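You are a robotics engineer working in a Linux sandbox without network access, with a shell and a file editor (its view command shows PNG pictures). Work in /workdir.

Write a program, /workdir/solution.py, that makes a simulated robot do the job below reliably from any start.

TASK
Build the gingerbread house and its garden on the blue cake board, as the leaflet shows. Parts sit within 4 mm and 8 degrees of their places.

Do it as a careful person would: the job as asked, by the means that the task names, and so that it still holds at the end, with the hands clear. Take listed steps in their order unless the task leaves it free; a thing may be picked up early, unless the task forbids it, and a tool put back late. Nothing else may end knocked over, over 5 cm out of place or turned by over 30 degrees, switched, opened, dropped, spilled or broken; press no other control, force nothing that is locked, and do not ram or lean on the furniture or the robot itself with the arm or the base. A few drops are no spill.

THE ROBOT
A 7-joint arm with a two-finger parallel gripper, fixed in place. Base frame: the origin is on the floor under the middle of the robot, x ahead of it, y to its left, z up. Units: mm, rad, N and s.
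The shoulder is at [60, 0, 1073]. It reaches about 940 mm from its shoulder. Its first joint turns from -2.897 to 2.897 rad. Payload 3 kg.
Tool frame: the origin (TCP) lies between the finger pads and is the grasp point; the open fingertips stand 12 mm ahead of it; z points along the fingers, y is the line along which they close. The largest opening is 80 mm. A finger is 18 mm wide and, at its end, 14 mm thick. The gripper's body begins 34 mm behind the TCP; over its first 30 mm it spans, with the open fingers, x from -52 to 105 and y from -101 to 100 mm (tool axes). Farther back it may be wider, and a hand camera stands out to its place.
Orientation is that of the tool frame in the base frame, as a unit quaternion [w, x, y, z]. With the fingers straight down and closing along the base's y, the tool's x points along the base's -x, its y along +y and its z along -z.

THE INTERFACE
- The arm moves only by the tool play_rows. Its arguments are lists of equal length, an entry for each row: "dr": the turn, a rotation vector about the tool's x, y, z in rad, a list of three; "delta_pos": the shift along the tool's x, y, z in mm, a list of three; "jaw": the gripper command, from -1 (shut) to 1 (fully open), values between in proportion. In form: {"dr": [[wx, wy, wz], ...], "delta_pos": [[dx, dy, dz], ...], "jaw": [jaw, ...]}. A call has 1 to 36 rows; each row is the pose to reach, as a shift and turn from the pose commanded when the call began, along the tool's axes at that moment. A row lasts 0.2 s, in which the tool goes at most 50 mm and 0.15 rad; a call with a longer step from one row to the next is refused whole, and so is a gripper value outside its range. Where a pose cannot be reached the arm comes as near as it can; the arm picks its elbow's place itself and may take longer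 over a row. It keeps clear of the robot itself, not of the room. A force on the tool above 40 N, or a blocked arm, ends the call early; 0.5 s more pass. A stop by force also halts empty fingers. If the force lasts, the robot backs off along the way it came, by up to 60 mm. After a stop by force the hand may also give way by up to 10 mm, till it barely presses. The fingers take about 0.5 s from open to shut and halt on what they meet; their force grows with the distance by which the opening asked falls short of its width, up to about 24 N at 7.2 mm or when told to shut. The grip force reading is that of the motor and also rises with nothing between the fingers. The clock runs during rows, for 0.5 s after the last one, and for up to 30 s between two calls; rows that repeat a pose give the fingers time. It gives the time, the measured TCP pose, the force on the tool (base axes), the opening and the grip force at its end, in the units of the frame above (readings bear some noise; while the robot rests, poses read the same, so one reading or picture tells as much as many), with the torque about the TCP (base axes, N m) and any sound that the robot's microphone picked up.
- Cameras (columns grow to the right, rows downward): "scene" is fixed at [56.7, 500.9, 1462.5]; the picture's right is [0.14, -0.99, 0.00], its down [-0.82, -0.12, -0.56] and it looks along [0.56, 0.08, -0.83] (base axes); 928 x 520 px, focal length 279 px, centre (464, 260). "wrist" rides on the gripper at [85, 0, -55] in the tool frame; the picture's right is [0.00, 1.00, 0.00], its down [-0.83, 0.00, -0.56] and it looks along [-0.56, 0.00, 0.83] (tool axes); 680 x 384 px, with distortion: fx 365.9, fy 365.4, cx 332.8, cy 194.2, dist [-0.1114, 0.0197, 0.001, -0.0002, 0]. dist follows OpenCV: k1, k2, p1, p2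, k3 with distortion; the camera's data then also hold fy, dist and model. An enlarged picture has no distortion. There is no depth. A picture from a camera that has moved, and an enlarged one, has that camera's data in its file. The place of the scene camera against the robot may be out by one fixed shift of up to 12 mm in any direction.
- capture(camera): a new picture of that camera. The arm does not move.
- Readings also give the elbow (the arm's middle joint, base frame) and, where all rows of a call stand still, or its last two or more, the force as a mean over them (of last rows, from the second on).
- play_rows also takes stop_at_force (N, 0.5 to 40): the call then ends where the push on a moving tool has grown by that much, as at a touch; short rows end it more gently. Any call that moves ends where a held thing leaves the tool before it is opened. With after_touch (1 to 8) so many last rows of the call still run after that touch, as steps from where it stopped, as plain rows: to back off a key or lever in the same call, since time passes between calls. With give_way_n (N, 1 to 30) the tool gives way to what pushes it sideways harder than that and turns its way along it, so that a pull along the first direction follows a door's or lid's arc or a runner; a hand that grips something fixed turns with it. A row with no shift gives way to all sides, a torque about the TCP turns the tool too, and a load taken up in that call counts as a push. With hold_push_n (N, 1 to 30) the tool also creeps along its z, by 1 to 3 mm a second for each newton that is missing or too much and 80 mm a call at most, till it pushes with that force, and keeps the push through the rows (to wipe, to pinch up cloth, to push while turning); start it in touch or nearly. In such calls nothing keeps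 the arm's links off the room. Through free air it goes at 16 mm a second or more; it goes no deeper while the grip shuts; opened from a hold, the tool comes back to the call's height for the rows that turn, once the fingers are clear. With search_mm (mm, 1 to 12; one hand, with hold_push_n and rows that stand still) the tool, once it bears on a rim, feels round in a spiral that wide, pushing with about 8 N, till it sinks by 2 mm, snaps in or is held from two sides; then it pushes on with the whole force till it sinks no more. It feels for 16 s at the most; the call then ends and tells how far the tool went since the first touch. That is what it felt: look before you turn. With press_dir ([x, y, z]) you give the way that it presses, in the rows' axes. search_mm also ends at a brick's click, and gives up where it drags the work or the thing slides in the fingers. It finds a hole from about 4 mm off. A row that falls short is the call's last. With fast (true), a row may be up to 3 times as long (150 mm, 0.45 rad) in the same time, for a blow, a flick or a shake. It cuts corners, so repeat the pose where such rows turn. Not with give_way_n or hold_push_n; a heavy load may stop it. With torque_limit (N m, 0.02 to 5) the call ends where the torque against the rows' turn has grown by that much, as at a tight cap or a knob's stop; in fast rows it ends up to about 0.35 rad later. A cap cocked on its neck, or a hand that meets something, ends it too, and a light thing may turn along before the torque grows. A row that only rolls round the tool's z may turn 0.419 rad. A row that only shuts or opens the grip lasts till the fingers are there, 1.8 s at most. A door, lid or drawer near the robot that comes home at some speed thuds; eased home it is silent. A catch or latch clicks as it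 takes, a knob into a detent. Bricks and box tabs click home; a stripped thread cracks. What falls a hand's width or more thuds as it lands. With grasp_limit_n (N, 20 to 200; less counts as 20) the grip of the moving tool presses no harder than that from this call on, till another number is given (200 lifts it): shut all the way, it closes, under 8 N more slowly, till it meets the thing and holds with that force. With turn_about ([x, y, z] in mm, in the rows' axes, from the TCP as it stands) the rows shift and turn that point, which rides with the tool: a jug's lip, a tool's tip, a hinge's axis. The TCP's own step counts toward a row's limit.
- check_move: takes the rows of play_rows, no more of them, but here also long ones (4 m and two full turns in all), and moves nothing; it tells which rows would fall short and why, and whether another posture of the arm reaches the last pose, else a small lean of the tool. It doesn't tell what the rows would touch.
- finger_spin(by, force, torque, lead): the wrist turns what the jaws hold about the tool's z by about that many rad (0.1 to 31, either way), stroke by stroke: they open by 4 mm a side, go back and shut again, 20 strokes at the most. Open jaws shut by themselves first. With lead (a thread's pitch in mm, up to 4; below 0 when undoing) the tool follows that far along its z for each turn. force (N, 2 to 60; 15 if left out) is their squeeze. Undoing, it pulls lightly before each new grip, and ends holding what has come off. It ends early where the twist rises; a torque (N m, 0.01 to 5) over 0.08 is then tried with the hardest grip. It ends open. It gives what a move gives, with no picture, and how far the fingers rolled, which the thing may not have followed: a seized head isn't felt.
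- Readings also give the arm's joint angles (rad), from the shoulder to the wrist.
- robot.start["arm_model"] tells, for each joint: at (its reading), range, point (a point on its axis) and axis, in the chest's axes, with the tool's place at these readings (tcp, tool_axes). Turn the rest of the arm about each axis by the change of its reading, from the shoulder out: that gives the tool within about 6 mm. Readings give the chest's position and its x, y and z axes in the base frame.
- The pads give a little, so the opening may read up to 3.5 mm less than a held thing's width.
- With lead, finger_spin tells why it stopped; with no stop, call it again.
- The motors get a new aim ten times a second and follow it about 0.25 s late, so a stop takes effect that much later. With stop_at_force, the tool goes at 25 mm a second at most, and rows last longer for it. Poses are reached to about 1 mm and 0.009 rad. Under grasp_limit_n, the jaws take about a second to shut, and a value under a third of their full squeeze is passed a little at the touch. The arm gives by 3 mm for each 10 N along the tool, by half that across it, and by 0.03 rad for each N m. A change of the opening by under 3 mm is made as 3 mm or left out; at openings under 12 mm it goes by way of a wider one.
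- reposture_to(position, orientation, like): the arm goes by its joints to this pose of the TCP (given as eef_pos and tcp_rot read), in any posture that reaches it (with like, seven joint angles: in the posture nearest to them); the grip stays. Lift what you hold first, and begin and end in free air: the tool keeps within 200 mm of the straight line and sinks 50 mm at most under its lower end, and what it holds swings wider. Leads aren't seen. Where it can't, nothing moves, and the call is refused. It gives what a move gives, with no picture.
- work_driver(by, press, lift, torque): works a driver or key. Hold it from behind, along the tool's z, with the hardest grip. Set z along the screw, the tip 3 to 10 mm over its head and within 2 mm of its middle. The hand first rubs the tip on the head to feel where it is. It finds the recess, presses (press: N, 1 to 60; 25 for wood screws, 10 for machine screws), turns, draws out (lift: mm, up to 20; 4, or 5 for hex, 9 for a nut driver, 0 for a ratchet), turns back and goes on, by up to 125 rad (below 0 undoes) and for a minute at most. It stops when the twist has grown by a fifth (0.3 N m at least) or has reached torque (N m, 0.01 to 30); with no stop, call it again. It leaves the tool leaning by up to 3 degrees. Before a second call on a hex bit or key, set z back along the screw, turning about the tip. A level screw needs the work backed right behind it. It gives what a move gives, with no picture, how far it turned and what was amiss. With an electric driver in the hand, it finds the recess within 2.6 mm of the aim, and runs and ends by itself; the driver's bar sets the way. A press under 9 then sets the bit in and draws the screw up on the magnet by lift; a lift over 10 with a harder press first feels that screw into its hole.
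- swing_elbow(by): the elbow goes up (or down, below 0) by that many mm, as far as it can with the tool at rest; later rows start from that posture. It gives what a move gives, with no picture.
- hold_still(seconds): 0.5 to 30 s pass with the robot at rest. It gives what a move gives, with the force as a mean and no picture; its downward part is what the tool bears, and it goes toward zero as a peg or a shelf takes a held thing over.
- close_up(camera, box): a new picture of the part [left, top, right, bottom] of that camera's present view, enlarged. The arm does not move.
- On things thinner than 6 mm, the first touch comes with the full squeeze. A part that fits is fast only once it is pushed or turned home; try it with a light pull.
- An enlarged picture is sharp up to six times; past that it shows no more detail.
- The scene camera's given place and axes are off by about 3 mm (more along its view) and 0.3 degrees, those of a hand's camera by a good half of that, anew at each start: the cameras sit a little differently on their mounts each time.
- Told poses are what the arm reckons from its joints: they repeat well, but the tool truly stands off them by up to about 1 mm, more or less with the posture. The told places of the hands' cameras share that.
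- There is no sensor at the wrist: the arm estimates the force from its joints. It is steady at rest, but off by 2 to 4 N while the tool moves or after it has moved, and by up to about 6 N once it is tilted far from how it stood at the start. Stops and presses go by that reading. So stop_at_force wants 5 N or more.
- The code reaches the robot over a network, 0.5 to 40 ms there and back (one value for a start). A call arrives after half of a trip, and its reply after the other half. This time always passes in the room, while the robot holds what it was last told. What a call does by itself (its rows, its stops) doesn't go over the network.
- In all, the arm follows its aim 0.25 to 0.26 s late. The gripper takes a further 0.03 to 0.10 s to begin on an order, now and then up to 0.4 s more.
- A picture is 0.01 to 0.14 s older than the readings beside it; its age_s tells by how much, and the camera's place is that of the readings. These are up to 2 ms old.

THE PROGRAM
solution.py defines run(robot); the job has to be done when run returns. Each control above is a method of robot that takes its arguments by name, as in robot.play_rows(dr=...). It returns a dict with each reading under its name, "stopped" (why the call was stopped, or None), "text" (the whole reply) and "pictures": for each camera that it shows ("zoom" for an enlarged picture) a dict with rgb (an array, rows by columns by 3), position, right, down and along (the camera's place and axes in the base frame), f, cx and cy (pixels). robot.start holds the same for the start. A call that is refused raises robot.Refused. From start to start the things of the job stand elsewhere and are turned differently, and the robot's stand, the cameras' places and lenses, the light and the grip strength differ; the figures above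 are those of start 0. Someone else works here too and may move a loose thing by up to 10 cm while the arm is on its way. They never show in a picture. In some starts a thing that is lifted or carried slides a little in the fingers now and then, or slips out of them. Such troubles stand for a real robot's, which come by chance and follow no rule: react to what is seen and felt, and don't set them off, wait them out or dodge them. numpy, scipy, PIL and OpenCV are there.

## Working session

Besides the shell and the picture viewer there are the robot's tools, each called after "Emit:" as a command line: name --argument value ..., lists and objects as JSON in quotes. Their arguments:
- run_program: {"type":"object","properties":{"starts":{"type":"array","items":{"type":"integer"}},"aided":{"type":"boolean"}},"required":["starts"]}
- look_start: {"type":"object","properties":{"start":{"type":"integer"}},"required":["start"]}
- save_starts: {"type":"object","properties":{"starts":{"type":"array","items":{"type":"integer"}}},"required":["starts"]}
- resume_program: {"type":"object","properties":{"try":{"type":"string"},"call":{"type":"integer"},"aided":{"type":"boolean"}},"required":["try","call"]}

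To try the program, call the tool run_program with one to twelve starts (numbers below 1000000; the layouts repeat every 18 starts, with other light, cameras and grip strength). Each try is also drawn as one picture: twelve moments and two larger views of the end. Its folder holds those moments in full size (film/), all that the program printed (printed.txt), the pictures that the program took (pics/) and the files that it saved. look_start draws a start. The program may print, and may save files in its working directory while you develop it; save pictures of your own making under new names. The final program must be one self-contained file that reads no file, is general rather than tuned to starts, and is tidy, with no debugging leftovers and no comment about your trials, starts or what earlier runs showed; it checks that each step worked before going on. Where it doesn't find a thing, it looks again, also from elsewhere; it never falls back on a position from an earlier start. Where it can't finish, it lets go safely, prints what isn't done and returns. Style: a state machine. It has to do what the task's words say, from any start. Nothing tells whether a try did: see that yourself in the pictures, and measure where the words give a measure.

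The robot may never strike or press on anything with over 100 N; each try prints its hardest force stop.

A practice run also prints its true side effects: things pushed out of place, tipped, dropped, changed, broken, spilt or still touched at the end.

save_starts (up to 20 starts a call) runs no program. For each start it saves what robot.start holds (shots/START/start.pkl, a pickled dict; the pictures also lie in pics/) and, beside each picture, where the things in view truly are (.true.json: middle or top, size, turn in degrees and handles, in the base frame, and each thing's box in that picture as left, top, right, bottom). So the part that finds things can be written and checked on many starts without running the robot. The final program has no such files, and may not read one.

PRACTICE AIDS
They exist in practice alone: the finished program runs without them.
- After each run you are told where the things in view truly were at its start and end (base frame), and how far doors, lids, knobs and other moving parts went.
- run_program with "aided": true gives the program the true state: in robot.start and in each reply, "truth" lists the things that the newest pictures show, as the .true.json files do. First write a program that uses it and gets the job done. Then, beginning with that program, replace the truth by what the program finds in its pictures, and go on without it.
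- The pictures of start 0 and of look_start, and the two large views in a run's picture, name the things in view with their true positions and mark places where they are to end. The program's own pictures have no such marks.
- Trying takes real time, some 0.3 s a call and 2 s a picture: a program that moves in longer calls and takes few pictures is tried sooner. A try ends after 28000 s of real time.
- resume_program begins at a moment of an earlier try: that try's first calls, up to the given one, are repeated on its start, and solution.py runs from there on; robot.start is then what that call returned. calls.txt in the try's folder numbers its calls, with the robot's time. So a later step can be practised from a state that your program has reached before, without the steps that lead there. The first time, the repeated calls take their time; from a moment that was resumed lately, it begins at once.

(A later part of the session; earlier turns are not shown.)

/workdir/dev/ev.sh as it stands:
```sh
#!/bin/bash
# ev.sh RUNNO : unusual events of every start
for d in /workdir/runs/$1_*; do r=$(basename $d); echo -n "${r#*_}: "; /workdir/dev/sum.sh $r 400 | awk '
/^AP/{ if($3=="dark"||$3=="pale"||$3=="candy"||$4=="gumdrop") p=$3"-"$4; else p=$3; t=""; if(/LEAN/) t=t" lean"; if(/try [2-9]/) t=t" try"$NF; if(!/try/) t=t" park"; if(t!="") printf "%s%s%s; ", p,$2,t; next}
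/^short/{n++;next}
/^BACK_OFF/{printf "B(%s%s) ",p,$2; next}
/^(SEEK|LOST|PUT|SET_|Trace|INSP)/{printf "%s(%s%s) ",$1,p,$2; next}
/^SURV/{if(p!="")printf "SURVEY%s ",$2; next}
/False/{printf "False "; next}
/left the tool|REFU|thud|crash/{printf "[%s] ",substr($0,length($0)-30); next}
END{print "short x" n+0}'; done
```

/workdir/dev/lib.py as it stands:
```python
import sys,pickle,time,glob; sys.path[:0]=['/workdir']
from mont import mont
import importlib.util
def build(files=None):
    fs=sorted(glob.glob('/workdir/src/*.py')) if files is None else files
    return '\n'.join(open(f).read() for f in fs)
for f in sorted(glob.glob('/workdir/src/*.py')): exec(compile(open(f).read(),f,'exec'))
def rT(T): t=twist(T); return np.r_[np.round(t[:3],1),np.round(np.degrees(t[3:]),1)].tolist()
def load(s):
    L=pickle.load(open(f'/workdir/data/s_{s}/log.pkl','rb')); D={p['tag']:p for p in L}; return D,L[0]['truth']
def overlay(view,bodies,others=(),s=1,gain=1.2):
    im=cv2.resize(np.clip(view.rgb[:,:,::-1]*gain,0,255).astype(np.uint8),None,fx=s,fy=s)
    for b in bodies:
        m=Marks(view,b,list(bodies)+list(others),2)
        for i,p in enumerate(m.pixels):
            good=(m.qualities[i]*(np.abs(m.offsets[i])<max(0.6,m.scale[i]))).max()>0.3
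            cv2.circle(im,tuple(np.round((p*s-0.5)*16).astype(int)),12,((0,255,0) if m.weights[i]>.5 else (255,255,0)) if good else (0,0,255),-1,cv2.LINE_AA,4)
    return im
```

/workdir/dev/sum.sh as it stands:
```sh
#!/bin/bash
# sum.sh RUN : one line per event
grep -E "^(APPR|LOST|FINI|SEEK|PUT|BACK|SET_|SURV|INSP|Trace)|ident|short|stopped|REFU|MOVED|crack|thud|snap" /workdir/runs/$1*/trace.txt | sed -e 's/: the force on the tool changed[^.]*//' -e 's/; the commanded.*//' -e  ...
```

Emit:
run_program --starts '[130,131,132,133,134,135,136,137,138,139,140,141]' --aided true

```text
start 130: the program ran to its end; ended at 1229 s after 834 calls; force stops 0; side effects: none; picture: runs/038_start130/film.png
truly, at the start (base frame, mm): cake board middle [397.0, 374.0, 754.0], turned -44.0 degrees; gingerbread gable middle [260.0, 662.0, 802.0], turned -49.0 degrees; gingerbread wall middle [170.0, 685.0, 779.0], turned -49.0 degrees; gingerbread roof middle [647.0, 283.0, 757.0], turned -43.0 degrees; dark tree biscuit middle [74.0, 634.0, 785.0], turned -49.0 degrees; pale tree biscuit middle [114.0, 668.0, 789.0], turned -49.0 degrees; fence wafer middle [34.0, 599.0, 767.0], turned -49.0 degrees; candy stick middle [185.0, 507.0, 778.0], turned -49.0 degrees; gingerbread gable middle [274.0, 727.0, 802.0], turned -49.0 degrees; gingerbread wall middle [244.0, 600.0, 779.0], turned -49.0 degrees; gingerbread roof middle [727.0, 208.0, 757.0], turned -43.0 degrees; dark tree biscuit middle [133.0, 566.0, 785.0], turned -49.0 degrees; pale tree biscuit middle [173.0, 600.0, 789.0], turned -49.0 degrees; fence wafer middle [93.0, 531.0, 767.0], turned -49.0 degrees; candy stick middle [225.0, 541.0, 778.0], turned -49.0 degrees; chocolate door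 middle [144.0, 472.0, 773.0], turned -49.0 degrees
truly, at the end (base frame, mm): cake board middle [397.0, 374.0, 754.0], turned -44.0 degrees; gingerbread gable middle [395.0, 373.0, 806.0], turned -44.0 degrees; gingerbread wall middle [388.0, 439.0, 783.0], turned -134.0 degrees; gingerbread roof middle [455.0, 374.0, 843.0], turned -44.0 degrees; dark tree biscuit middle [302.0, 430.0, 789.0], turned 46.0 degrees; pale tree biscuit middle [302.0, 429.0, 793.0], turned -44.0 degrees; fence wafer middle [276.0, 362.0, 771.0], turned -44.0 degrees; candy stick middle [315.0, 324.0, 782.0], turned -43.0 degrees; gingerbread gable middle [454.0, 433.0, 806.0], turned -44.0 degrees; gingerbread roof middle [395.0, 432.0, 843.0], turned 136.0 degrees; dark tree biscuit middle [457.0, 282.0, 789.0], turned 46.0 degrees; pale tree biscuit middle [456.0, 281.0, 793.0], turned 136.0 degrees; fence wafer middle [389.0, 254.0, 771.0], turned -43.0 degrees; candy stick middle [350.0, 290.0, 782.0], turned -88.0 degrees; chocolate door middle [381.0, 358.0, 777.0], turned 136.0 degrees; biscuit chimney middle [425.0, 403.0, 877.0], turned 136.0 degrees
The house and its garden are built.
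real 1490 s, sim 1229 s, calls 834

start 131: the program ran to its end; ended at 1205 s after 816 calls; force stops 0; side effects: none; picture: runs/038_start131/film.png
truly, at the start (base frame, mm): cake board middle [506.0, 340.0, 754.0], turned -39.0 degrees; gingerbread gable middle [330.0, 578.0, 802.0], turned -45.0 degrees; gingerbread wall middle [239.0, 594.0, 779.0], turned -45.0 degrees; gingerbread roof middle [710.0, 194.0, 757.0], turned -48.0 degrees; dark tree biscuit middle [147.0, 536.0, 785.0], turned -45.0 degrees; pale tree biscuit middle [185.0, 573.0, 789.0], turned -45.0 degrees; fence wafer middle [110.0, 499.0, 767.0], turned -45.0 degrees; candy stick middle [266.0, 417.0, 778.0], turned -45.0 degrees; gingerbread gable middle [339.0, 643.0, 802.0], turned -45.0 degrees; gingerbread wall middle [318.0, 515.0, 779.0], turned -45.0 degrees; gingerbread roof middle [783.0, 112.0, 757.0], turned -48.0 degrees; dark tree biscuit middle [211.0, 472.0, 785.0], turned -45.0 degrees; pale tree biscuit middle [248.0, 510.0, 789.0], turned -45.0 degrees; fence wafer middle [173.0, 435.0, 767.0], turned -45.0 degrees; candy stick middle [303.0, 455.0, 778.0], turned -45.0 degrees; chocolate door middle [228.0, 380.0, 773.0], turned -45.0 degrees
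truly, at the end (base frame, mm): cake board middle [506.0, 340.0, 754.0], turned -39.0 degrees; gingerbread gable middle [505.0, 338.0, 806.0], turned -39.0 degrees; gingerbread roof middle [499.0, 398.0, 843.0], turned 141.0 degrees; dark tree biscuit middle [572.0, 252.0, 789.0], turned 51.0 degrees; pale tree biscuit middle [406.0, 387.0, 793.0], turned 141.0 degrees; fence wafer middle [508.0, 219.0, 771.0], turned -39.0 degrees; candy stick middle [466.0, 253.0, 782.0], turned -152.0 degrees; gingerbread gable middle [558.0, 403.0, 806.0], turned -39.0 degrees; gingerbread wall middle [571.0, 338.0, 783.0], turned -130.0 degrees; gingerbread roof middle [565.0, 345.0, 843.0], turned -39.0 degrees; dark tree biscuit middle [407.0, 388.0, 789.0], turned 51.0 degrees; pale tree biscuit middle [572.0, 252.0, 793.0], turned 141.0 degrees; fence wafer middle [387.0, 318.0, 771.0], turned -39.0 degrees; candy stick middle [429.0, 284.0, 782.0], turned -152.0 degrees; chocolate door middle [492.0, 323.0, 777.0], turned 140.0 degrees; biscuit chimney middle [532.0, 371.0, 877.0], turned 141.0 degrees
The house and its garden are built.
real 1467 s, sim 1205 s, calls 816

start 132: the program ran to its end; ended at 1304 s after 871 calls; force stops 0; side effects: none; picture: runs/038_start132/film.png
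truly, at the start (base frame, mm): cake board middle [476.0, 472.0, 754.0], turned -47.0 degrees; gingerbread gable middle [331.0, 740.0, 802.0], turned -42.0 degrees; gingerbread wall middle [239.0, 751.0, 779.0], turned -42.0 degrees; gingerbread roof middle [708.0, 345.0, 757.0], turned -43.0 degrees; dark tree biscuit middle [151.0, 687.0, 785.0], turned -42.0 degrees; pale tree biscuit middle [186.0, 727.0, 789.0], turned -42.0 degrees; fence wafer middle [115.0, 648.0, 767.0], turned -42.0 degrees; candy stick middle [276.0, 576.0, 778.0], turned -42.0 degrees; gingerbread gable middle [336.0, 806.0, 802.0], turned -42.0 degrees; gingerbread wall middle [323.0, 676.0, 779.0], turned -42.0 degrees; gingerbread roof middle [789.0, 270.0, 757.0], turned -43.0 degrees; dark tree biscuit middle [218.0, 628.0, 785.0], turned -42.0 degrees; pale tree biscuit middle [253.0, 667.0, 789.0], turned -42.0 degrees; fence wafer middle [183.0, 588.0, 767.0], turned -42.0 degrees; candy stick middle [311.0, 615.0, 778.0], turned -42.0 degrees; chocolate door middle [241.0, 536.0, 773.0], turned -42.0 degrees
truly, at the end (base frame, mm): cake board middle [476.0, 472.0, 754.0], turned -47.0 degrees; gingerbread gable middle [475.0, 471.0, 806.0], turned -48.0 degrees; gingerbread roof middle [478.0, 531.0, 843.0], turned 132.0 degrees; dark tree biscuit middle [386.0, 535.0, 789.0], turned 42.0 degrees; pale tree biscuit middle [386.0, 535.0, 793.0], turned -48.0 degrees; fence wafer middle [460.0, 353.0, 771.0], turned -48.0 degrees; candy stick middle [424.0, 393.0, 782.0], turned -139.0 degrees; gingerbread gable middle [536.0, 528.0, 806.0], turned -48.0 degrees; gingerbread roof middle [534.0, 468.0, 843.0], turned -48.0 degrees; dark tree biscuit middle [530.0, 376.0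, 789.0], turned 43.0 degrees; pale tree biscuit middle [530.0, 376.0, 793.0], turned -48.0 degrees; fence wafer middle [355.0, 467.0, 771.0], turned -48.0 degrees; candy stick middle [392.0, 428.0, 782.0], turned 110.0 degrees; chocolate door middle [460.0, 458.0, 777.0], turned 132.0 degrees; biscuit chimney middle [505.0, 499.0, 877.0], turned 132.0 degrees; gumdrop middle [406.0, 472.0, 765.0], turned -126.0 degrees
The house and its garden are built.
real 1563 s, sim 1304 s, calls 871

start 133: the program ran to its end; ended at 1314 s after 893 calls; force stops 0; side effects: none; picture: runs/038_start133/film.png
truly, at the start (base frame, mm): cake board middle [491.0, 336.0, 754.0], turned -45.0 degrees; gingerbread gable middle [324.0, 587.0, 802.0], turned -49.0 degrees; gingerbread wall middle [234.0, 610.0, 779.0], turned -49.0 degrees; gingerbread roof middle [736.0, 202.0, 757.0], turned -50.0 degrees; dark tree biscuit middle [138.0, 559.0, 785.0], turned -49.0 degrees; pale tree biscuit middle [178.0, 594.0, 789.0], turned -49.0 degrees; fence wafer middle [98.0, 524.0, 767.0], turned -49.0 degrees; candy stick middle [248.0, 432.0, 778.0], turned -49.0 degrees; gingerbread gable middle [338.0, 652.0, 802.0], turned -49.0 degrees; gingerbread wall middle [307.0, 526.0, 779.0], turned -49.0 degrees; gingerbread roof middle [807.0, 118.0, 757.0], turned -50.0 degrees; dark tree biscuit middle [197.0, 491.0, 785.0], turned -49.0 degrees; pale tree biscuit middle [237.0, 526.0, 789.0], turned -49.0 degrees; fence wafer middle [157.0, 456.0, 767.0], turned -49.0 degrees; candy stick middle [288.0, 467.0, 778.0], turned -49.0 degrees; chocolate door middle [208.0, 397.0, 773.0], turned -49.0 degrees
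truly, at the end (base frame, mm): cake board middle [491.0, 336.0, 754.0], turned -45.0 degrees; gingerbread gable middle [490.0, 335.0, 806.0], turned -45.0 degrees; gingerbread wall middle [484.0, 402.0, 783.0], turned -135.0 degrees; gingerbread roof middle [549.0, 335.0, 843.0], turned -45.0 degrees; dark tree biscuit middle [549.0, 242.0, 789.0], turned 45.0 degrees; pale tree biscuit middle [398.0, 395.0, 793.0], turned 135.0 degrees; fence wafer middle [481.0, 216.0, 771.0], turned -45.0 degrees; candy stick middle [410.0, 288.0, 782.0], turned -61.0 degrees; gingerbread gable middle [549.0, 394.0, 806.0], turned -45.0 degrees; gingerbread wall middle [556.0, 328.0, 783.0], turned -135.0 degrees; gingerbread roof middle [490.0, 394.0, 843.0], turned 135.0 degrees; dark tree biscuit middle [398.0, 394.0, 789.0], turned 45.0 degrees; pale tree biscuit middle [550.0, 242.0, 793.0], turned 135.0 degrees; fence wafer middle [371.0, 327.0, 771.0], turned -45.0 degrees; candy stick middle [443.0, 254.0, 782.0], turned -90.0 degrees; chocolate door middle [476.0, 321.0, 777.0], turned 135.0 degrees
The house and its garden are built.
real 1547 s, sim 1314 s, calls 893

start 134: the program ran to its end; ended at 1216 s after 841 calls; force stops 0; side effects: none; picture: runs/038_start134/film.png
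truly, at the start (base frame, mm): cake board middle [464.0, 373.0, 754.0], turned 133.0 degrees; gingerbread gable middle [286.0, 636.0, 802.0], turned -38.0 degrees; gingerbread wall middle [194.0, 641.0, 779.0], turned -38.0 degrees; gingerbread roof middle [690.0, 232.0, 757.0], turned -51.0 degrees; dark tree biscuit middle [109.0, 573.0, 785.0], turned -38.0 degrees; pale tree biscuit middle [142.0, 614.0, 789.0], turned -38.0 degrees; fence wafer middle [77.0, 531.0, 767.0], turned -38.0 degrees; candy stick middle [241.0, 469.0, 778.0], turned -38.0 degrees; gingerbread gable middle [288.0, 702.0, 802.0], turned -38.0 degrees; gingerbread wall middle [282.0, 572.0, 779.0], turned -38.0 degrees; gingerbread roof middle [759.0, 146.0, 757.0], turned -51.0 degrees; dark tree biscuit middle [180.0, 517.0, 785.0], turned -38.0 degrees; pale tree biscuit middle [213.0, 559.0, 789.0], turned -38.0 degrees; fence wafer middle [147.0, 475.0, 767.0], turned -38.0 degrees; candy stick middle [274.0, 510.0, 778.0], turned -38.0 degrees; chocolate door middle [209.0, 427.0, 773.0], turned -38.0 degrees
truly, at the end (base frame, mm): cake board middle [464.0, 373.0, 754.0], turned 133.0 degrees; gingerbread gable middle [465.0, 374.0, 806.0], turned -47.0 degrees; gingerbread roof middle [405.0, 376.0, 843.0], turned 133.0 degrees; dark tree biscuit middle [555.0, 312.0, 789.0], turned -137.0 degrees; pale tree biscuit middle [554.0, 312.0, 793.0], turned -47.0 degrees; fence wafer middle [479.0, 493.0, 771.0], turned 132.0 degrees; candy stick middle [515.0, 454.0, 782.0], turned -91.0 degrees; gingerbread gable middle [404.0, 318.0, 806.0], turned -47.0 degrees; gingerbread roof middle [463.0, 315.0, 843.0], turned -47.0 degrees; dark tree biscuit middle [410.0, 469.0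, 789.0], turned 43.0 degrees; pale tree biscuit middle [411.0, 469.0, 793.0], turned -48.0 degrees; fence wafer middle [585.0, 378.0, 771.0], turned 133.0 degrees; candy stick middle [548.0, 418.0, 782.0], turned 174.0 degrees; chocolate door middle [480.0, 388.0, 777.0], turned -47.0 degrees; biscuit chimney middle [434.0, 346.0, 877.0], turned -47.0 degrees; gumdrop middle [534.0, 376.0, 765.0], turned 3.0 degrees
The house and its garden are built.
real 1487 s, sim 1216 s, calls 841

start 135: the program ran to its end; ended at 1202 s after 801 calls; force stops 0; side effects: none; picture: runs/038_start135/film.png
truly, at the start (base frame, mm): cake board middle [527.0, 301.0, 754.0], turned -45.0 degrees; gingerbread gable middle [366.0, 542.0, 802.0], turned -45.0 degrees; gingerbread wall middle [274.0, 559.0, 779.0], turned -45.0 degrees; gingerbread roof middle [752.0, 175.0, 757.0], turned -44.0 degrees; dark tree biscuit middle [182.0, 501.0, 785.0], turned -45.0 degrees; pale tree biscuit middle [220.0, 538.0, 789.0], turned -45.0 degrees; fence wafer middle [145.0, 463.0, 767.0], turned -45.0 degrees; candy stick middle [301.0, 382.0, 778.0], turned -45.0 degrees; gingerbread gable middle [375.0, 608.0, 802.0], turned -45.0 degrees; gingerbread wall middle [354.0, 479.0, 779.0], turned -45.0 degrees; gingerbread roof middle [772.0, 32.0, 757.0], turned -43.0 degrees; dark tree biscuit middle [246.0, 437.0, 785.0], turned -45.0 degrees; pale tree biscuit middle [284.0, 474.0, 789.0], turned -45.0 degrees; fence wafer middle [209.0, 400.0, 767.0], turned -45.0 degrees; candy stick middle [339.0, 419.0, 778.0], turned -45.0 degrees; chocolate door middle [264.0, 344.0, 773.0], turned -45.0 degrees
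truly, at the end (base frame, mm): cake board middle [527.0, 301.0, 754.0], turned -45.0 degrees; gingerbread gable middle [526.0, 299.0, 806.0], turned -45.0 degrees; gingerbread roof middle [526.0, 358.0, 843.0], turned 135.0 degrees; dark tree biscuit middle [584.0, 207.0, 789.0], turned 45.0 degrees; pale tree biscuit middle [584.0, 207.0, 793.0], turned 135.0 degrees; fence wafer middle [517.0, 181.0, 771.0], turned -45.0 degrees; candy stick middle [444.0, 253.0, 782.0], turned -162.0 degrees; gingerbread gable middle [585.0, 358.0, 806.0], turned -45.0 degrees; gingerbread wall middle [519.0, 366.0, 783.0], turned -135.0 degrees; gingerbread roof middle [585.0, 299.0, 843.0], turned -45.0 degrees; dark tree biscuit middle [433.0, 358.0, 789.0], turned 45.0 degrees; pale tree biscuit middle [432.0, 358.0, 793.0], turned 135.0 degrees; fence wafer middle [407.0, 291.0, 771.0], turned -45.0 degrees; candy stick middle [479.0, 219.0, 782.0], turned -90.0 degrees; chocolate door middle [511.0, 286.0, 777.0], turned 135.0 degrees; biscuit chimney middle [555.0, 329.0, 877.0], turned 135.0 degrees
The house and its garden are built.
real 1442 s, sim 1202 s, calls 801

start 136: the program ran to its end; ended at 1246 s after 875 calls; force stops 0; side effects: none; picture: runs/038_start136/film.png
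truly, at the start (base frame, mm): cake board middle [568.0, 442.0, 754.0], turned 42.0 degrees; gingerbread gable middle [435.0, 695.0, 802.0], turned -53.0 degrees; gingerbread wall middle [347.0, 723.0, 779.0], turned -53.0 degrees; gingerbread roof middle [819.0, 305.0, 757.0], turned -46.0 degrees; dark tree biscuit middle [248.0, 679.0, 785.0], turned -53.0 degrees; pale tree biscuit middle [290.0, 711.0, 789.0], turned -53.0 degrees; fence wafer middle [205.0, 647.0, 767.0], turned -53.0 degrees; candy stick middle [349.0, 545.0, 778.0], turned -53.0 degrees; gingerbread gable middle [453.0, 758.0, 802.0], turned -53.0 degrees; gingerbread wall middle [414.0, 634.0, 779.0], turned -53.0 degrees; gingerbread roof middle [895.0, 226.0, 757.0], turned -46.0 degrees; dark tree biscuit middle [302.0, 607.0, 785.0], turned -53.0 degrees; pale tree biscuit middle [344.0, 639.0, 789.0], turned -53.0 degrees; fence wafer middle [259.0, 575.0, 767.0], turned -53.0 degrees; candy stick middle [391.0, 577.0, 778.0], turned -53.0 degrees; chocolate door middle [306.0, 513.0, 773.0], turned -53.0 degrees
truly, at the end (base frame, mm): cake board middle [568.0, 442.0, 754.0], turned 42.0 degrees; gingerbread gable middle [513.0, 503.0, 806.0], turned -138.0 degrees; gingerbread wall middle [503.0, 438.0, 783.0], turned -48.0 degrees; gingerbread roof middle [509.0, 445.0, 843.0], turned -138.0 degrees; dark tree biscuit middle [665.0, 495.0, 789.0], turned -48.0 degrees; pale tree biscuit middle [506.0, 352.0, 793.0], turned 43.0 degrees; fence wafer middle [688.0, 425.0, 771.0], turned 42.0 degrees; candy stick middle [647.0, 390.0, 782.0], turned 108.0 degrees; gingerbread gable middle [570.0, 440.0, 806.0], turned -138.0 degrees; gingerbread roof middle [572.0, 500.0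, 843.0], turned 42.0 degrees; dark tree biscuit middle [506.0, 352.0, 789.0], turned 132.0 degrees; pale tree biscuit middle [665.0, 494.0, 793.0], turned 42.0 degrees; fence wafer middle [571.0, 321.0, 771.0], turned 42.0 degrees; candy stick middle [611.0, 357.0, 782.0], turned -161.0 degrees; chocolate door middle [583.0, 426.0, 777.0], turned -138.0 degrees; biscuit chimney middle [540.0, 473.0, 877.0], turned -138.0 degrees
The house and its garden are built.
real 1513 s, sim 1246 s, calls 875

start 137: the program ran to its end; ended at 1203 s after 835 calls; force stops 0; side effects: none; picture: runs/038_start137/film.png
truly, at the start (base frame, mm): cake board middle [540.0, 401.0, 754.0], turned -42.0 degrees; gingerbread gable middle [380.0, 658.0, 802.0], turned -40.0 degrees; gingerbread wall middle [288.0, 667.0, 779.0], turned -40.0 degrees; gingerbread roof middle [801.0, 299.0, 757.0], turned -47.0 degrees; dark tree biscuit middle [201.0, 601.0, 785.0], turned -40.0 degrees; pale tree biscuit middle [236.0, 642.0, 789.0], turned -40.0 degrees; fence wafer middle [167.0, 560.0, 767.0], turned -40.0 degrees; candy stick middle [330.0, 493.0, 778.0], turned -40.0 degrees; gingerbread gable middle [384.0, 725.0, 802.0], turned -40.0 degrees; gingerbread wall middle [374.0, 595.0, 779.0], turned -40.0 degrees; gingerbread roof middle [877.0, 219.0, 757.0], turned -47.0 degrees; dark tree biscuit middle [270.0, 543.0, 785.0], turned -40.0 degrees; pale tree biscuit middle [304.0, 584.0, 789.0], turned -40.0 degrees; fence wafer middle [236.0, 502.0, 767.0], turned -40.0 degrees; candy stick middle [364.0, 533.0, 778.0], turned -40.0 degrees; chocolate door middle [296.0, 452.0, 773.0], turned -40.0 degrees
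truly, at the end (base frame, mm): cake board middle [540.0, 401.0, 754.0], turned -42.0 degrees; gingerbread gable middle [539.0, 399.0, 806.0], turned -42.0 degrees; gingerbread roof middle [598.0, 402.0, 843.0], turned -41.0 degrees; dark tree biscuit middle [444.0, 454.0, 789.0], turned 48.0 degrees; pale tree biscuit middle [604.0, 311.0, 793.0], turned 138.0 degrees; fence wafer middle [536.0, 281.0, 771.0], turned -42.0 degrees; candy stick middle [461.0, 348.0, 782.0], turned 115.0 degrees; gingerbread gable middle [595.0, 462.0, 806.0], turned -42.0 degrees; gingerbread roof middle [537.0, 461.0, 843.0], turned 138.0 degrees; dark tree biscuit middle [603.0, 311.0, 789.0], turned 48.0 degrees; pale tree biscuit middle [444.0, 454.0, 793.0], turned 138.0 degrees; fence wafer middle [421.0, 385.0, 771.0], turned -42.0 degrees; candy stick middle [497.0, 317.0, 782.0], turned 160.0 degrees; chocolate door middle [526.0, 385.0, 777.0], turned 139.0 degrees; biscuit chimney middle [567.0, 431.0, 877.0], turned 139.0 degrees; gumdrop middle [472.0, 394.0, 765.0], turned -152.0 degrees
The house and its garden are built.
real 1480 s, sim 1203 s, calls 835

start 138: the program ran to its end; ended at 1218 s after 815 calls; force stops 0; side effects: none; picture: runs/038_start138/film.png
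truly, at the start (base frame, mm): cake board middle [423.0, 475.0, 754.0], turned -49.0 degrees; gingerbread gable middle [256.0, 719.0, 802.0], turned -47.0 degrees; gingerbread wall middle [165.0, 739.0, 779.0], turned -47.0 degrees; gingerbread roof middle [637.0, 346.0, 757.0], turned -44.0 degrees; dark tree biscuit middle [71.0, 685.0, 785.0], turned -47.0 degrees; pale tree biscuit middle [110.0, 721.0, 789.0], turned -47.0 degrees; fence wafer middle [33.0, 648.0, 767.0], turned -47.0 degrees; candy stick middle [186.0, 561.0, 778.0], turned -47.0 degrees; gingerbread gable middle [268.0, 785.0, 802.0], turned -47.0 degrees; gingerbread wall middle [242.0, 657.0, 779.0], turned -47.0 degrees; gingerbread roof middle [716.0, 270.0, 757.0], turned -44.0 degrees; dark tree biscuit middle [133.0, 619.0, 785.0], turned -47.0 degrees; pale tree biscuit middle [171.0, 655.0, 789.0], turned -47.0 degrees; fence wafer middle [94.0, 582.0, 767.0], turned -47.0 degrees; candy stick middle [225.0, 597.0, 778.0], turned -47.0 degrees; chocolate door middle [147.0, 525.0, 773.0], turned -47.0 degrees
truly, at the end (base frame, mm): cake board middle [423.0, 475.0, 754.0], turned -49.0 degrees; gingerbread gable middle [422.0, 474.0, 806.0], turned -49.0 degrees; gingerbread wall middle [418.0, 540.0, 783.0], turned 42.0 degrees; gingerbread roof middle [425.0, 532.0, 843.0], turned 131.0 degrees; dark tree biscuit middle [333.0, 538.0, 789.0], turned 41.0 degrees; pale tree biscuit middle [475.0, 379.0, 793.0], turned -48.0 degrees; fence wafer middle [406.0, 355.0, 771.0], turned -49.0 degrees; candy stick middle [216.0, 516.0, 751.0], turned 173.0 degrees; gingerbread gable middle [484.0, 529.0, 806.0], turned -49.0 degrees; gingerbread roof middle [481.0, 470.0, 843.0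], turned -49.0 degrees; dark tree biscuit middle [475.0, 378.0, 789.0], turned 42.0 degrees; pale tree biscuit middle [333.0, 539.0, 793.0], turned 132.0 degrees; fence wafer middle [303.0, 472.0, 771.0], turned -48.0 degrees; candy stick middle [370.0, 396.0, 782.0], turned -140.0 degrees; chocolate door middle [408.0, 460.0, 777.0], turned 132.0 degrees; biscuit chimney middle [453.0, 501.0, 877.0], turned 131.0 degrees
Not done: candy stick
real 1442 s, sim 1218 s, calls 815

start 139: the program ran to its end; ended at 1200 s after 809 calls; force stops 0; side effects: none; picture: runs/038_start139/film.png
truly, at the start (base frame, mm): cake board middle [510.0, 302.0, 754.0], turned -48.0 degrees; gingerbread gable middle [366.0, 542.0, 802.0], turned -45.0 degrees; gingerbread wall middle [274.0, 559.0, 779.0], turned -45.0 degrees; gingerbread roof middle [746.0, 174.0, 757.0], turned -47.0 degrees; dark tree biscuit middle [182.0, 501.0, 785.0], turned -45.0 degrees; pale tree biscuit middle [220.0, 538.0, 789.0], turned -45.0 degrees; fence wafer middle [145.0, 463.0, 767.0], turned -45.0 degrees; candy stick middle [301.0, 382.0, 778.0], turned -45.0 degrees; gingerbread gable middle [375.0, 608.0, 802.0], turned -45.0 degrees; gingerbread wall middle [354.0, 479.0, 779.0], turned -45.0 degrees; gingerbread roof middle [821.0, 94.0, 757.0], turned -47.0 degrees; dark tree biscuit middle [246.0, 437.0, 785.0], turned -45.0 degrees; pale tree biscuit middle [284.0, 474.0, 789.0], turned -45.0 degrees; fence wafer middle [209.0, 400.0, 767.0], turned -45.0 degrees; candy stick middle [339.0, 419.0, 778.0], turned -45.0 degrees; chocolate door middle [264.0, 344.0, 773.0], turned -45.0 degrees
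truly, at the end (base frame, mm): cake board middle [510.0, 302.0, 754.0], turned -48.0 degrees; gingerbread gable middle [509.0, 301.0, 806.0], turned -48.0 degrees; gingerbread roof middle [568.0, 297.0, 843.0], turned -48.0 degrees; dark tree biscuit middle [563.0, 206.0, 789.0], turned 42.0 degrees; pale tree biscuit middle [421.0, 366.0, 793.0], turned 132.0 degrees; fence wafer middle [494.0, 182.0, 771.0], turned -48.0 degrees; candy stick middle [426.0, 258.0, 782.0], turned 86.0 degrees; gingerbread gable middle [571.0, 357.0, 806.0], turned -48.0 degrees; gingerbread wall middle [575.0, 290.0, 783.0], turned -138.0 degrees; gingerbread roof middle [513.0, 360.0, 843.0], turned 132.0 degrees; dark tree biscuit middle [420.0, 366.0, 789.0], turned 42.0 degrees; pale tree biscuit middle [563.0, 206.0, 793.0], turned 131.0 degrees; fence wafer middle [390.0, 299.0, 771.0], turned -48.0 degrees; candy stick middle [458.0, 222.0, 782.0], turned 178.0 degrees; chocolate door middle [494.0, 288.0, 777.0], turned 132.0 degrees; biscuit chimney middle [540.0, 329.0, 877.0], turned -48.0 degrees
The house and its garden are built.
real 1448 s, sim 1200 s, calls 809

start 140: the program ran to its end; ended at 1240 s after 867 calls; force stops 0; side effects: none; picture: runs/038_start140/film.png
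truly, at the start (base frame, mm): cake board middle [455.0, 456.0, 754.0], turned 52.0 degrees; gingerbread gable middle [287.0, 687.0, 802.0], turned -46.0 degrees; gingerbread wall middle [196.0, 704.0, 779.0], turned -46.0 degrees; gingerbread roof middle [677.0, 316.0, 757.0], turned -45.0 degrees; dark tree biscuit middle [103.0, 647.0, 785.0], turned -46.0 degrees; pale tree biscuit middle [141.0, 684.0, 789.0], turned -46.0 degrees; fence wafer middle [65.0, 610.0, 767.0], turned -46.0 degrees; candy stick middle [221.0, 527.0, 778.0], turned -46.0 degrees; gingerbread gable middle [296.0, 752.0, 802.0], turned -46.0 degrees; gingerbread wall middle [274.0, 624.0, 779.0], turned -46.0 degrees; gingerbread roof middle [754.0, 237.0, 757.0], turned -45.0 degrees; dark tree biscuit middle [166.0, 583.0, 785.0], turned -46.0 degrees; pale tree biscuit middle [204.0, 620.0, 789.0], turned -46.0 degrees; fence wafer middle [128.0, 545.0, 767.0], turned -46.0 degrees; candy stick middle [259.0, 564.0, 778.0], turned -46.0 degrees; chocolate door middle [183.0, 490.0, 773.0], turned -46.0 degrees
truly, at the end (base frame, mm): cake board middle [455.0, 456.0, 754.0], turned 52.0 degrees; gingerbread gable middle [456.0, 455.0, 806.0], turned -128.0 degrees; gingerbread wall middle [390.0, 440.0, 783.0], turned -38.0 degrees; gingerbread roof middle [397.0, 448.0, 843.0], turned -128.0 degrees; dark tree biscuit middle [541.0, 524.0, 789.0], turned -38.0 degrees; pale tree biscuit middle [541.0, 523.0, 793.0], turned 52.0 degrees; fence wafer middle [575.0, 460.0, 771.0], turned 52.0 degrees; candy stick middle [542.0, 418.0, 782.0], turned -40.0 degrees; gingerbread gable middle [390.0, 506.0, 806.0], turned 52.0 degrees; gingerbread wall middle [455.0, 521.0, 783.0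], turned -38.0 degrees; gingerbread roof middle [449.0, 514.0, 843.0], turned 52.0 degrees; dark tree biscuit middle [409.0, 356.0, 789.0], turned 142.0 degrees; pale tree biscuit middle [409.0, 356.0, 793.0], turned -128.0 degrees; fence wafer middle [479.0, 338.0, 771.0], turned 52.0 degrees; candy stick middle [512.0, 380.0, 782.0], turned 52.0 degrees; chocolate door middle [472.0, 442.0, 777.0], turned -128.0 degrees
The house and its garden are built.
real 1518 s, sim 1240 s, calls 867

start 141: the program ran to its end; ended at 1254 s after 858 calls; force stops 0; side effects: none; picture: runs/038_start141/film.png
truly, at the start (base frame, mm): cake board middle [440.0, 515.0, 754.0], turned -43.0 degrees; gingerbread gable middle [295.0, 756.0, 802.0], turned -47.0 degrees; gingerbread wall middle [205.0, 775.0, 779.0], turned -47.0 degrees; gingerbread roof middle [691.0, 378.0, 757.0], turned -43.0 degrees; dark tree biscuit middle [111.0, 719.0, 785.0], turned -47.0 degrees; pale tree biscuit middle [150.0, 756.0, 789.0], turned -47.0 degrees; fence wafer middle [73.0, 683.0, 767.0], turned -47.0 degrees; candy stick middle [227.0, 597.0, 778.0], turned -47.0 degrees; gingerbread gable middle [306.0, 821.0, 802.0], turned -47.0 degrees; gingerbread wall middle [282.0, 693.0, 779.0], turned -47.0 degrees; gingerbread roof middle [771.0, 303.0, 757.0], turned -43.0 degrees; dark tree biscuit middle [173.0, 654.0, 785.0], turned -47.0 degrees; pale tree biscuit middle [211.0, 690.0, 789.0], turned -47.0 degrees; fence wafer middle [135.0, 617.0, 767.0], turned -47.0 degrees; candy stick middle [265.0, 634.0, 778.0], turned -47.0 degrees; chocolate door middle [188.0, 561.0, 773.0], turned -47.0 degrees
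truly, at the end (base frame, mm): cake board middle [440.0, 515.0, 754.0], turned -43.0 degrees; gingerbread gable middle [439.0, 514.0, 806.0], turned -44.0 degrees; gingerbread wall middle [431.0, 580.0, 783.0], turned -134.0 degrees; gingerbread roof middle [499.0, 516.0, 843.0], turned -44.0 degrees; dark tree biscuit middle [346.0, 570.0, 789.0], turned -133.0 degrees; pale tree biscuit middle [501.0, 422.0, 793.0], turned -44.0 degrees; fence wafer middle [434.0, 394.0, 771.0], turned -43.0 degrees; candy stick middle [395.0, 431.0, 782.0], turned -155.0 degrees; gingerbread gable middle [497.0, 574.0, 806.0], turned -44.0 degrees; gingerbread roof middle [438.0, 573.0, 843.0], turned 136.0 degrees; dark tree biscuit middle [501.0, 423.0, 789.0], turned 46.0 degrees; pale tree biscuit middle [346.0, 571.0, 793.0], turned -43.0 degrees; fence wafer middle [321.0, 502.0, 771.0], turned -43.0 degrees; candy stick middle [360.0, 465.0, 782.0], turned -42.0 degrees; chocolate door middle [426.0, 499.0, 777.0], turned 136.0 degrees; biscuit chimney middle [469.0, 545.0, 877.0], turned 136.0 degrees
The house and its garden are built.
real 1466 s, sim 1254 s, calls 858
```

```bash
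cd /workdir; dev/ev.sh 038; cd dev; python3 audit.py 038 2>&1 | tail -30
```

```text
start130: SEEK(roof@262) roof@282 try2; short x1
start131: short x0
start132: gable@58 lean; [8: the held thing left the tool] LOST(roof@237) SEEK(roof@239) roof@296 try2; SEEK(purple-gumdrop@637) purple-gumdrop@656 try2; short x0
start133: SEEK(orange-gumdrop@599) orange-gumdrop@620 try2; [4: the held thing left the tool] LOST(candy-stick@835) SEEK(candy-stick@837) candy-stick@856 try2; short x0
start134: short x0
start135: short x0
start136: gable@61 lean; roof@222 lean; roof@277 park; roof@312 try2; short x10
start137: roof@268 lean; short x0
start138: [3: the held thing left the tool] LOST(candy-stick@757) SEEK(candy-stick@759) False short x0
start139: short x0
start140: B(gable@46) B(gable@61) [6: the held thing left the tool] B(pale-tree@526) B(fence@691) short x0
start141: gable@61 lean; short x0
038_start130 chimney:UNSEEN; orange gumdrop:UNSEEN; purple gumdrop:UNSEEN; yellow gumdrop:UNSEEN
038_start131 chimney:UNSEEN; orange gumdrop:UNSEEN; purple gumdrop:UNSEEN; yellow gumdrop:UNSEEN
038_start132 chimney:UNSEEN; orange gumdrop:UNSEEN; purple gumdrop:UNSEEN; yellow gumdrop:UNSEEN
038_start133 chimney:UNSEEN; orange gumdrop:UNSEEN; purple gumdrop:UNSEEN; yellow gumdrop:UNSEEN
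038_start134 chimney:UNSEEN; orange gumdrop:UNSEEN; purple gumdrop:UNSEEN; yellow gumdrop:UNSEEN
038_start135 chimney:UNSEEN; pale tree [0.1, -2.1, 0.0] tilt 0 yaw 0; orange gumdrop:UNSEEN; purple gumdrop:UNSEEN; yellow gumdrop:UNSEEN
038_start136 chimney:UNSEEN; orange gumdrop:UNSEEN; purple gumdrop:UNSEEN; yellow gumdrop:UNSEEN
038_start137 roof [-1.7, 1.9, -0.6] tilt 0 yaw 0; chimney:UNSEEN; orange gumdrop:UNSEEN; purple gumdrop:UNSEEN; yellow gumdrop:UNSEEN
038_start138 chimney:UNSEEN; orange gumdrop:UNSEEN; purple gumdrop:UNSEEN; yellow gumdrop:UNSEEN; candy stick:UNSEEN
038_start139 chimney:UNSEEN; orange gumdrop:UNSEEN; purple gumdrop:UNSEEN; yellow gumdrop:UNSEEN
038_start140 chimney:UNSEEN; orange gumdrop:UNSEEN; purple gumdrop:UNSEEN; yellow gumdrop:UNSEEN
038_start141 chimney:UNSEEN; orange gumdrop:UNSEEN; purple gumdrop:UNSEEN; yellow gumdrop:UNSEEN
```

```bash
cd /workdir; grep -n "candy" runs/038_start138/trace.txt | head -40; cat dev/tr.sh; cat dev/audit.py
```

```text
820:APPROACH @739 t1097 real1331 candy stick grip [-0.5 1.1 44.7|-23.5 15.7 110.6] open 26/26 try 1
825:  fit candy stick [744, 745] 0.71 [0.0 -0.2 -0.0|-0.0 0.0 0.1] err[-0.3, -0.2, 0.7] -1 t0
828:  fit candy stick [747, 748] 0.67 [-0.1 0.3 0.0|-0.1 0.0 0.0] err[-0.2, 0.0, 0.7] -0 t0
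848:  ident candy stick [762, 765, 769] True [0.01, 0.01, 0.01, 0.01, 0.01, 0.01, 0.14, 0.2, 0.14, 0.42, 0.53, 0.52, 0.14, 0.14, 0.17, 0.11, 0.13, 0.13, 0.07, 0.09, 0.12, 0.14, 0.26, 0.26, 0.07, 0.09, 0.1, 0.07, 0.09, 0.09, 0.43, 0.5, 0.55, 0.55] at[345.1 541.3 752.0|0.0 -0.0 -108.8] 
852:  ident candy stick [773, 777] False [0.06, 0.09, 0.13, 0.0, 0.0, 0.0, 0.0, 0.0, 0.0, 0.0, 0.0, 0.0, 0.0, 0.0, 0.0, 0.0, 0.0, 0.0, 0.0, 0.0, 0.0, 0.0, 0.0, 0.0, 0.0, 0.0, 0.0] at[345.1 541.3 752.0|0.0 -0.0 -108.8] 
854:APPROACH @778 t1158 real1391 candy stick grip [0.5 1.1 44.7|-23.5 -15.7 -110.6] open 26/26 try 1
858:  fit candy stick [782, 783] 0.69 [-0.1 -0.1 0.0|-0.0 -0.0 0.0] err[2.4, -0.1, 0.7] -1 t0
861:  fit candy stick [785, 786] 0.63 [-0.2 -0.1 0.0|-0.0 -0.0 -0.0] err[2.2, 0.0, 0.8] -1 t0
874:  held candy stick [798] as 0.54 best 0.62 MOVED [-0.2 0.2 -1.2|-0.0 -0.9 0.0]  err[0.7, -1.6, 1.1] -0 t0
878:  held candy stick [800] as 0.49 best 0.49   err[1.1, -1.4, 1.5] -0 t0
882:  held candy stick [803] as 0.54 best 0.55   err[1.2, -1.2, 1.8] 1 t1
884:RELEASE @803 t1198 real1425 candy stick off [-0.1 0.4 1.1|0.0 0.1 -0.1]
887:CHECK @805 t1203 real1429 candy stick off [0.0 -0.0 0.0|-0.0 0.0 0.0]
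891:  ident candy stick [808, 809, 812, 813] True [0.78, 0.77, 0.77] [0.2 0.2 -0.3|-0.0 0.2 160.1]  err[0.8, -0.7, -0.3] -19 t0
#!/bin/bash
# tr.sh RUN FROM TO : trace without settle rows
awk -v a=$2 -v b=$3 '{ if (match($0,/[@#][0-9]+/)) c=substr($0,RSTART+1,RLENGTH-1)+0; if (c>=a && c<=b) print }' /workdir/runs/$1*/trace.txt | grep -v -E "play n[12] .* g[0-9]+ $" | sed -e 's/: the force on the tool changed.*//' -e 's/, /,/g' -e 's/-0\.0/0/g' -e 's/\b0\.0/0/g'| cut -c1-140
"""audit.py RUN : the last true pose of each seated part against its seat on the true board"""
import pickle,glob,sys,numpy as np
exec(''.join(open(f).read() for f in sorted(glob.glob('/workdir/src/*.py'))))
for d in sorted(glob.glob(f'/workdir/runs/{sys.argv[1]}*/log.pkl')):
    L=pickle.load(open(d,'rb')); tab=Table(); steps=leaflet_steps(tab.board); seats=[s for st in steps for s in st]
    for s in seats: s.mate=None
    end=[e for e in L if e[0]=='state'][-1][3]; tab.board.T=end['snap'][1][2]
    truths=[e[10] for e in L if e[0]=='view' and e[10]]
    tb=[t for T in truths for t in T if 'board' in t['name']][-1]
    tab.board.T=pose((*(np.array(tb['centre'][:2])),754),Z*heading(tab.board.T[:3,0]))
    out=[]
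    for s in seats:
        c=apply(s.T,KINDS[s.name].shape.centre); key=s.name.split()[-1] if 'gum' in s.name else s.name
        hits=[t for T in truths for t in T if key in t['name'] and np.linalg.norm(c-t['centre'])<15]
        if not hits: out.append(f'{s.name}:UNSEEN'); continue
        t=hits[-1]; off=tab.board.T[:3,:3].T@(t['centre']-c); tilt=t['tilt']-(38 if key=='roof' else 0)
        yaw=0 if KINDS[s.name].symmetry>2 else np.degrees(wrapped(2*(rad(t['yaw'])-heading(s.T[:3,0])))/2)
        if np.linalg.norm(off)>2 or abs(tilt)>2 or abs(yaw)>2: out.append('%s %s tilt %.0f yaw %.0f'%(s.name,off.round(1).tolist(),tilt,yaw))
    print(d.split('/')[3],'; '.join(out) or 'all within 2 mm / 2 deg')
```

```bash
cd /workdir; dev/tr.sh 038_start138 739 780; dev/tr.sh 038_start138 813 830; cat dev/rep.py | head -60; cat dev/idt.py
```

```text
APPROACH @739 t1097 real1331 candy stick grip [-0.5 1.1 44.7|-23.5 15.7 110.6] open 26/26 try 1
   #740 play n3 d[0,0,0] f[-0.6,1.3,0.3] w26.2 g0 
   #742 play n18 d[-85.1,-137.1,21.0] f[-0.1,0.1,-0.3] w26.2 g0 
   #743 play n18 d[-159.9,26.0,14.1] f[0.1,0.1,0.4] w26.2 g0 
  fit rack [744,745] 0.76 [-0.5 0.9 0.7|0 0 0]
  fit candy stick [744,745] 0.71 [0 -0.2 0|0 0 0.1] err[-0.3,-0.2,0.7] -1 t0
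GRASP @745 t1112 real1337 
   #746 play n3 d[-15.4,0.1,32.1] f[-0.5,-0.3,0.7] w26.2 g0 
  fit candy stick [747,748] 0.67 [-0.1 0.3 0|-0.1 0 0] err[-0.2,0,0.7] -0 t0
   #750 play n12 d[-14.0,0,31.3] f[-0.9,0.9,0.5] w26.2 g0 
   #752 play n3 d[0,0,0] f[-1.4,0.8,0.9] w15.4 g0 
   #753 play n3 d[0,0,0] f[-1.2,0.7,0.9] w11.8 g11 
LIFT @753 t1120 real1343 
   #754 play n6 d[6.5,0,-14.6] f[-1.6,0.1,-0.5] w11.8 g14 
   #755 play n5 d[10.1,0,-22.9] f[-1.4,1.2,0.1] w11.8 g14 
CARRY @755 t1124 real1346 
   #757 play n28 d[50.1,-192.3,18.2] f[-1.3,0,0.1] w9.0 g0 stopped in row 3: the held thing left the tool; the commanded pose is now the mea
LOST @757 t1125 real1347 
   #758 play n3 d[0,0,0] f[-1.1,0.6,0.3] w25.9 g0 
   #759 play n10 d[20.2,0.1,-45.7] f[-0.9,0.4,-0.1] w25.9 g0 
SEEK @759 t1128 real1349 
   #761 play n11 d[102.8,-15.8,-42.1] f[1.0,1.4,0.9] w25.9 g0 
   #764 play n18 d[-43.0,-70.6,-4.4] f[-1.0,1.1,-0.6] w25.9 g0 
   #767 play n16 d[-66.0,33.8,-6.6] f[-0.7,0.8,0.2] w25.9 g0 
   #768 play n15 d[4.1,66.5,0.2] f[-0.4,1.3,0] w25.9 g0 
  fit rack [762,765,769] 0.74 [0.5 0.1 0.2|0 0.1 0]
  ident candy stick [762,765,769] True [01,01,01,01,01,01,0.14,0.2,0.14,0.42,0.53,0.52,0.14,0.14,0.17,0.11,0.13,0.13,07,09,0.12,0.14,0.26,0.
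EXAMINE @769 t1143 real1368 
   #771 play n11 d[-164.3,-54.1,43.9] f[-0.5,0.3,0.1] w25.9 g0 
   #775 play n26 d[-85.3,-68.0,4.6] f[-1.3,1.3,0.1] w25.9 g0 
  ident candy stick [773,777] False [06,09,0.13,0,0,0,0,0,0,0,0,0,0,0,0,0,0,0,0,0,0,0,0,0,0,0,0] at[345.1 541.3 752.0|0 0 -108.8] 
CHOOSE @777 t1158 real1386 
APPROACH @778 t1158 real1391 candy stick grip [0.5 1.1 44.7|-23.5 -15.7 -110.6] open 26/26 try 1
   #779 play n3 d[0,0,0] f[-1.3,1.5,0.1] w25.9 g0 
CHOOSE @813 t1211 real1438 
FINISH @813 t1211 real1438 
   #815 play n24 d[3.8,-5.5,-102.2] f[-0.1,1.1,-0.9] w25.9 g0 
from lib import *
import json,os
from PIL import Image
class Run:
    def __init__(s,run):
        s.dir=glob.glob(f'/workdir/runs/{run}*')[0] if not os.path.isdir(run) else run
        s.L=pickle.load(open(s.dir+'/log.pkl','rb')); s.V={e[1]:e for e in s.L if e[0]=='view'}; s.C={e[1]:e for e in s.L if e[0]=='call'}
        s.F=[e for e in s.L if e[0]=='fit']; s.S=[e for e in s.L if e[0]=='state']
        s.files=dict(zip(sorted(s.V),sorted(glob.glob(s.dir+'/pics/*_zoom.png'),key=lambda f:int(os.path.basename(f).split('_')[0]))[-len(s.V):]))
    def view(s,i):
        e=s.V[i]; f=s.files[i]; p=json.load(open(f[:-3]+'json')); p['rgb']=np.array(Image.open(f).convert('RGB'))
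        v=View(p,Body(hand_shape(round(e[6])),e[5]),gains=e[7]); v.T=e[2]; v.id=i; return v
    def table(s,snap,hand=None):
        t=Table(); B=t.bodies
        for b,(local,c,T) in zip(B,snap):
            if c is None or c<0: b.carrier,b.local=None,T
            else: b.carrier,b.local=B[c],local
        return t
    def after(s,i):
        f=[e for e in s.F if max(e[3])==i or i in e[3][-2:]]
        return s.table(f[-1][9] if f else s.V[i][9])
if __name__=='__main__':
    # rep.py RUN cols scale ids... (prefix r = raw)
    r=Run(sys.argv[1]); ims=[]
    for a in sys.argv[4:]:
        i=int(a.lstrip('r')); v=r.view(i); t=r.after(i)
        im=np.clip(v.rgb[:,:,::-1]*1.2,0,255).astype(np.uint8) if a[0]=='r' else overlay(v,[b for b in t.bodies[1:] if b.found],[TABLE])
        cv2.putText(im,str(i),(5,18),0,0.55,(0,255,255),1); ims.append(im)
    mont(ims,'/workdir/m.png',int(sys.argv[2]),float(sys.argv[3]))
from rep import *
def test(run,ids,idx=None,rad_=None):
    r=Run(run); V=[r.view(i) for i in ids]; t=r.table(r.V[ids[-1]][9]); st=[s for s in r.S if s[2]<=ids[0]][-1]; p=t.parts[st[3]['plan']['part']]
    t0=time.time(); g=[p.T]+t.sightings(p,V,p.centre,rad_ or p.shape.radius+30); t1=time.time()
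    ok=t.identify(p,V,g); s=fit(p,V,t.bodies,SNUG,2)
    print(run,ids,p.name,ok,'%.2f'%s,np.round(p.centre,1),'tilt %.0f'%np.degrees(np.arccos(p.T[2,2])),'%.0fs %.0fs'%(t1-t0,time.time()-t1),flush=True)
    return [overlay(v,[p],t.others(p)) for v in V]
if __name__=='__main__':
    test('036_start103',[632,635,639],rad_=220)
    ims=test('036_start103',[643,647])+test('036_start103',[587,591])+test('036_start103',[669,673])
    mont(ims,'/workdir/m.png',3,0.7)
```

```bash
cd /workdir/dev; python3 rep.py 038_start138 2 1 r762 r765 r769 r773
```

```text
(no output)
```

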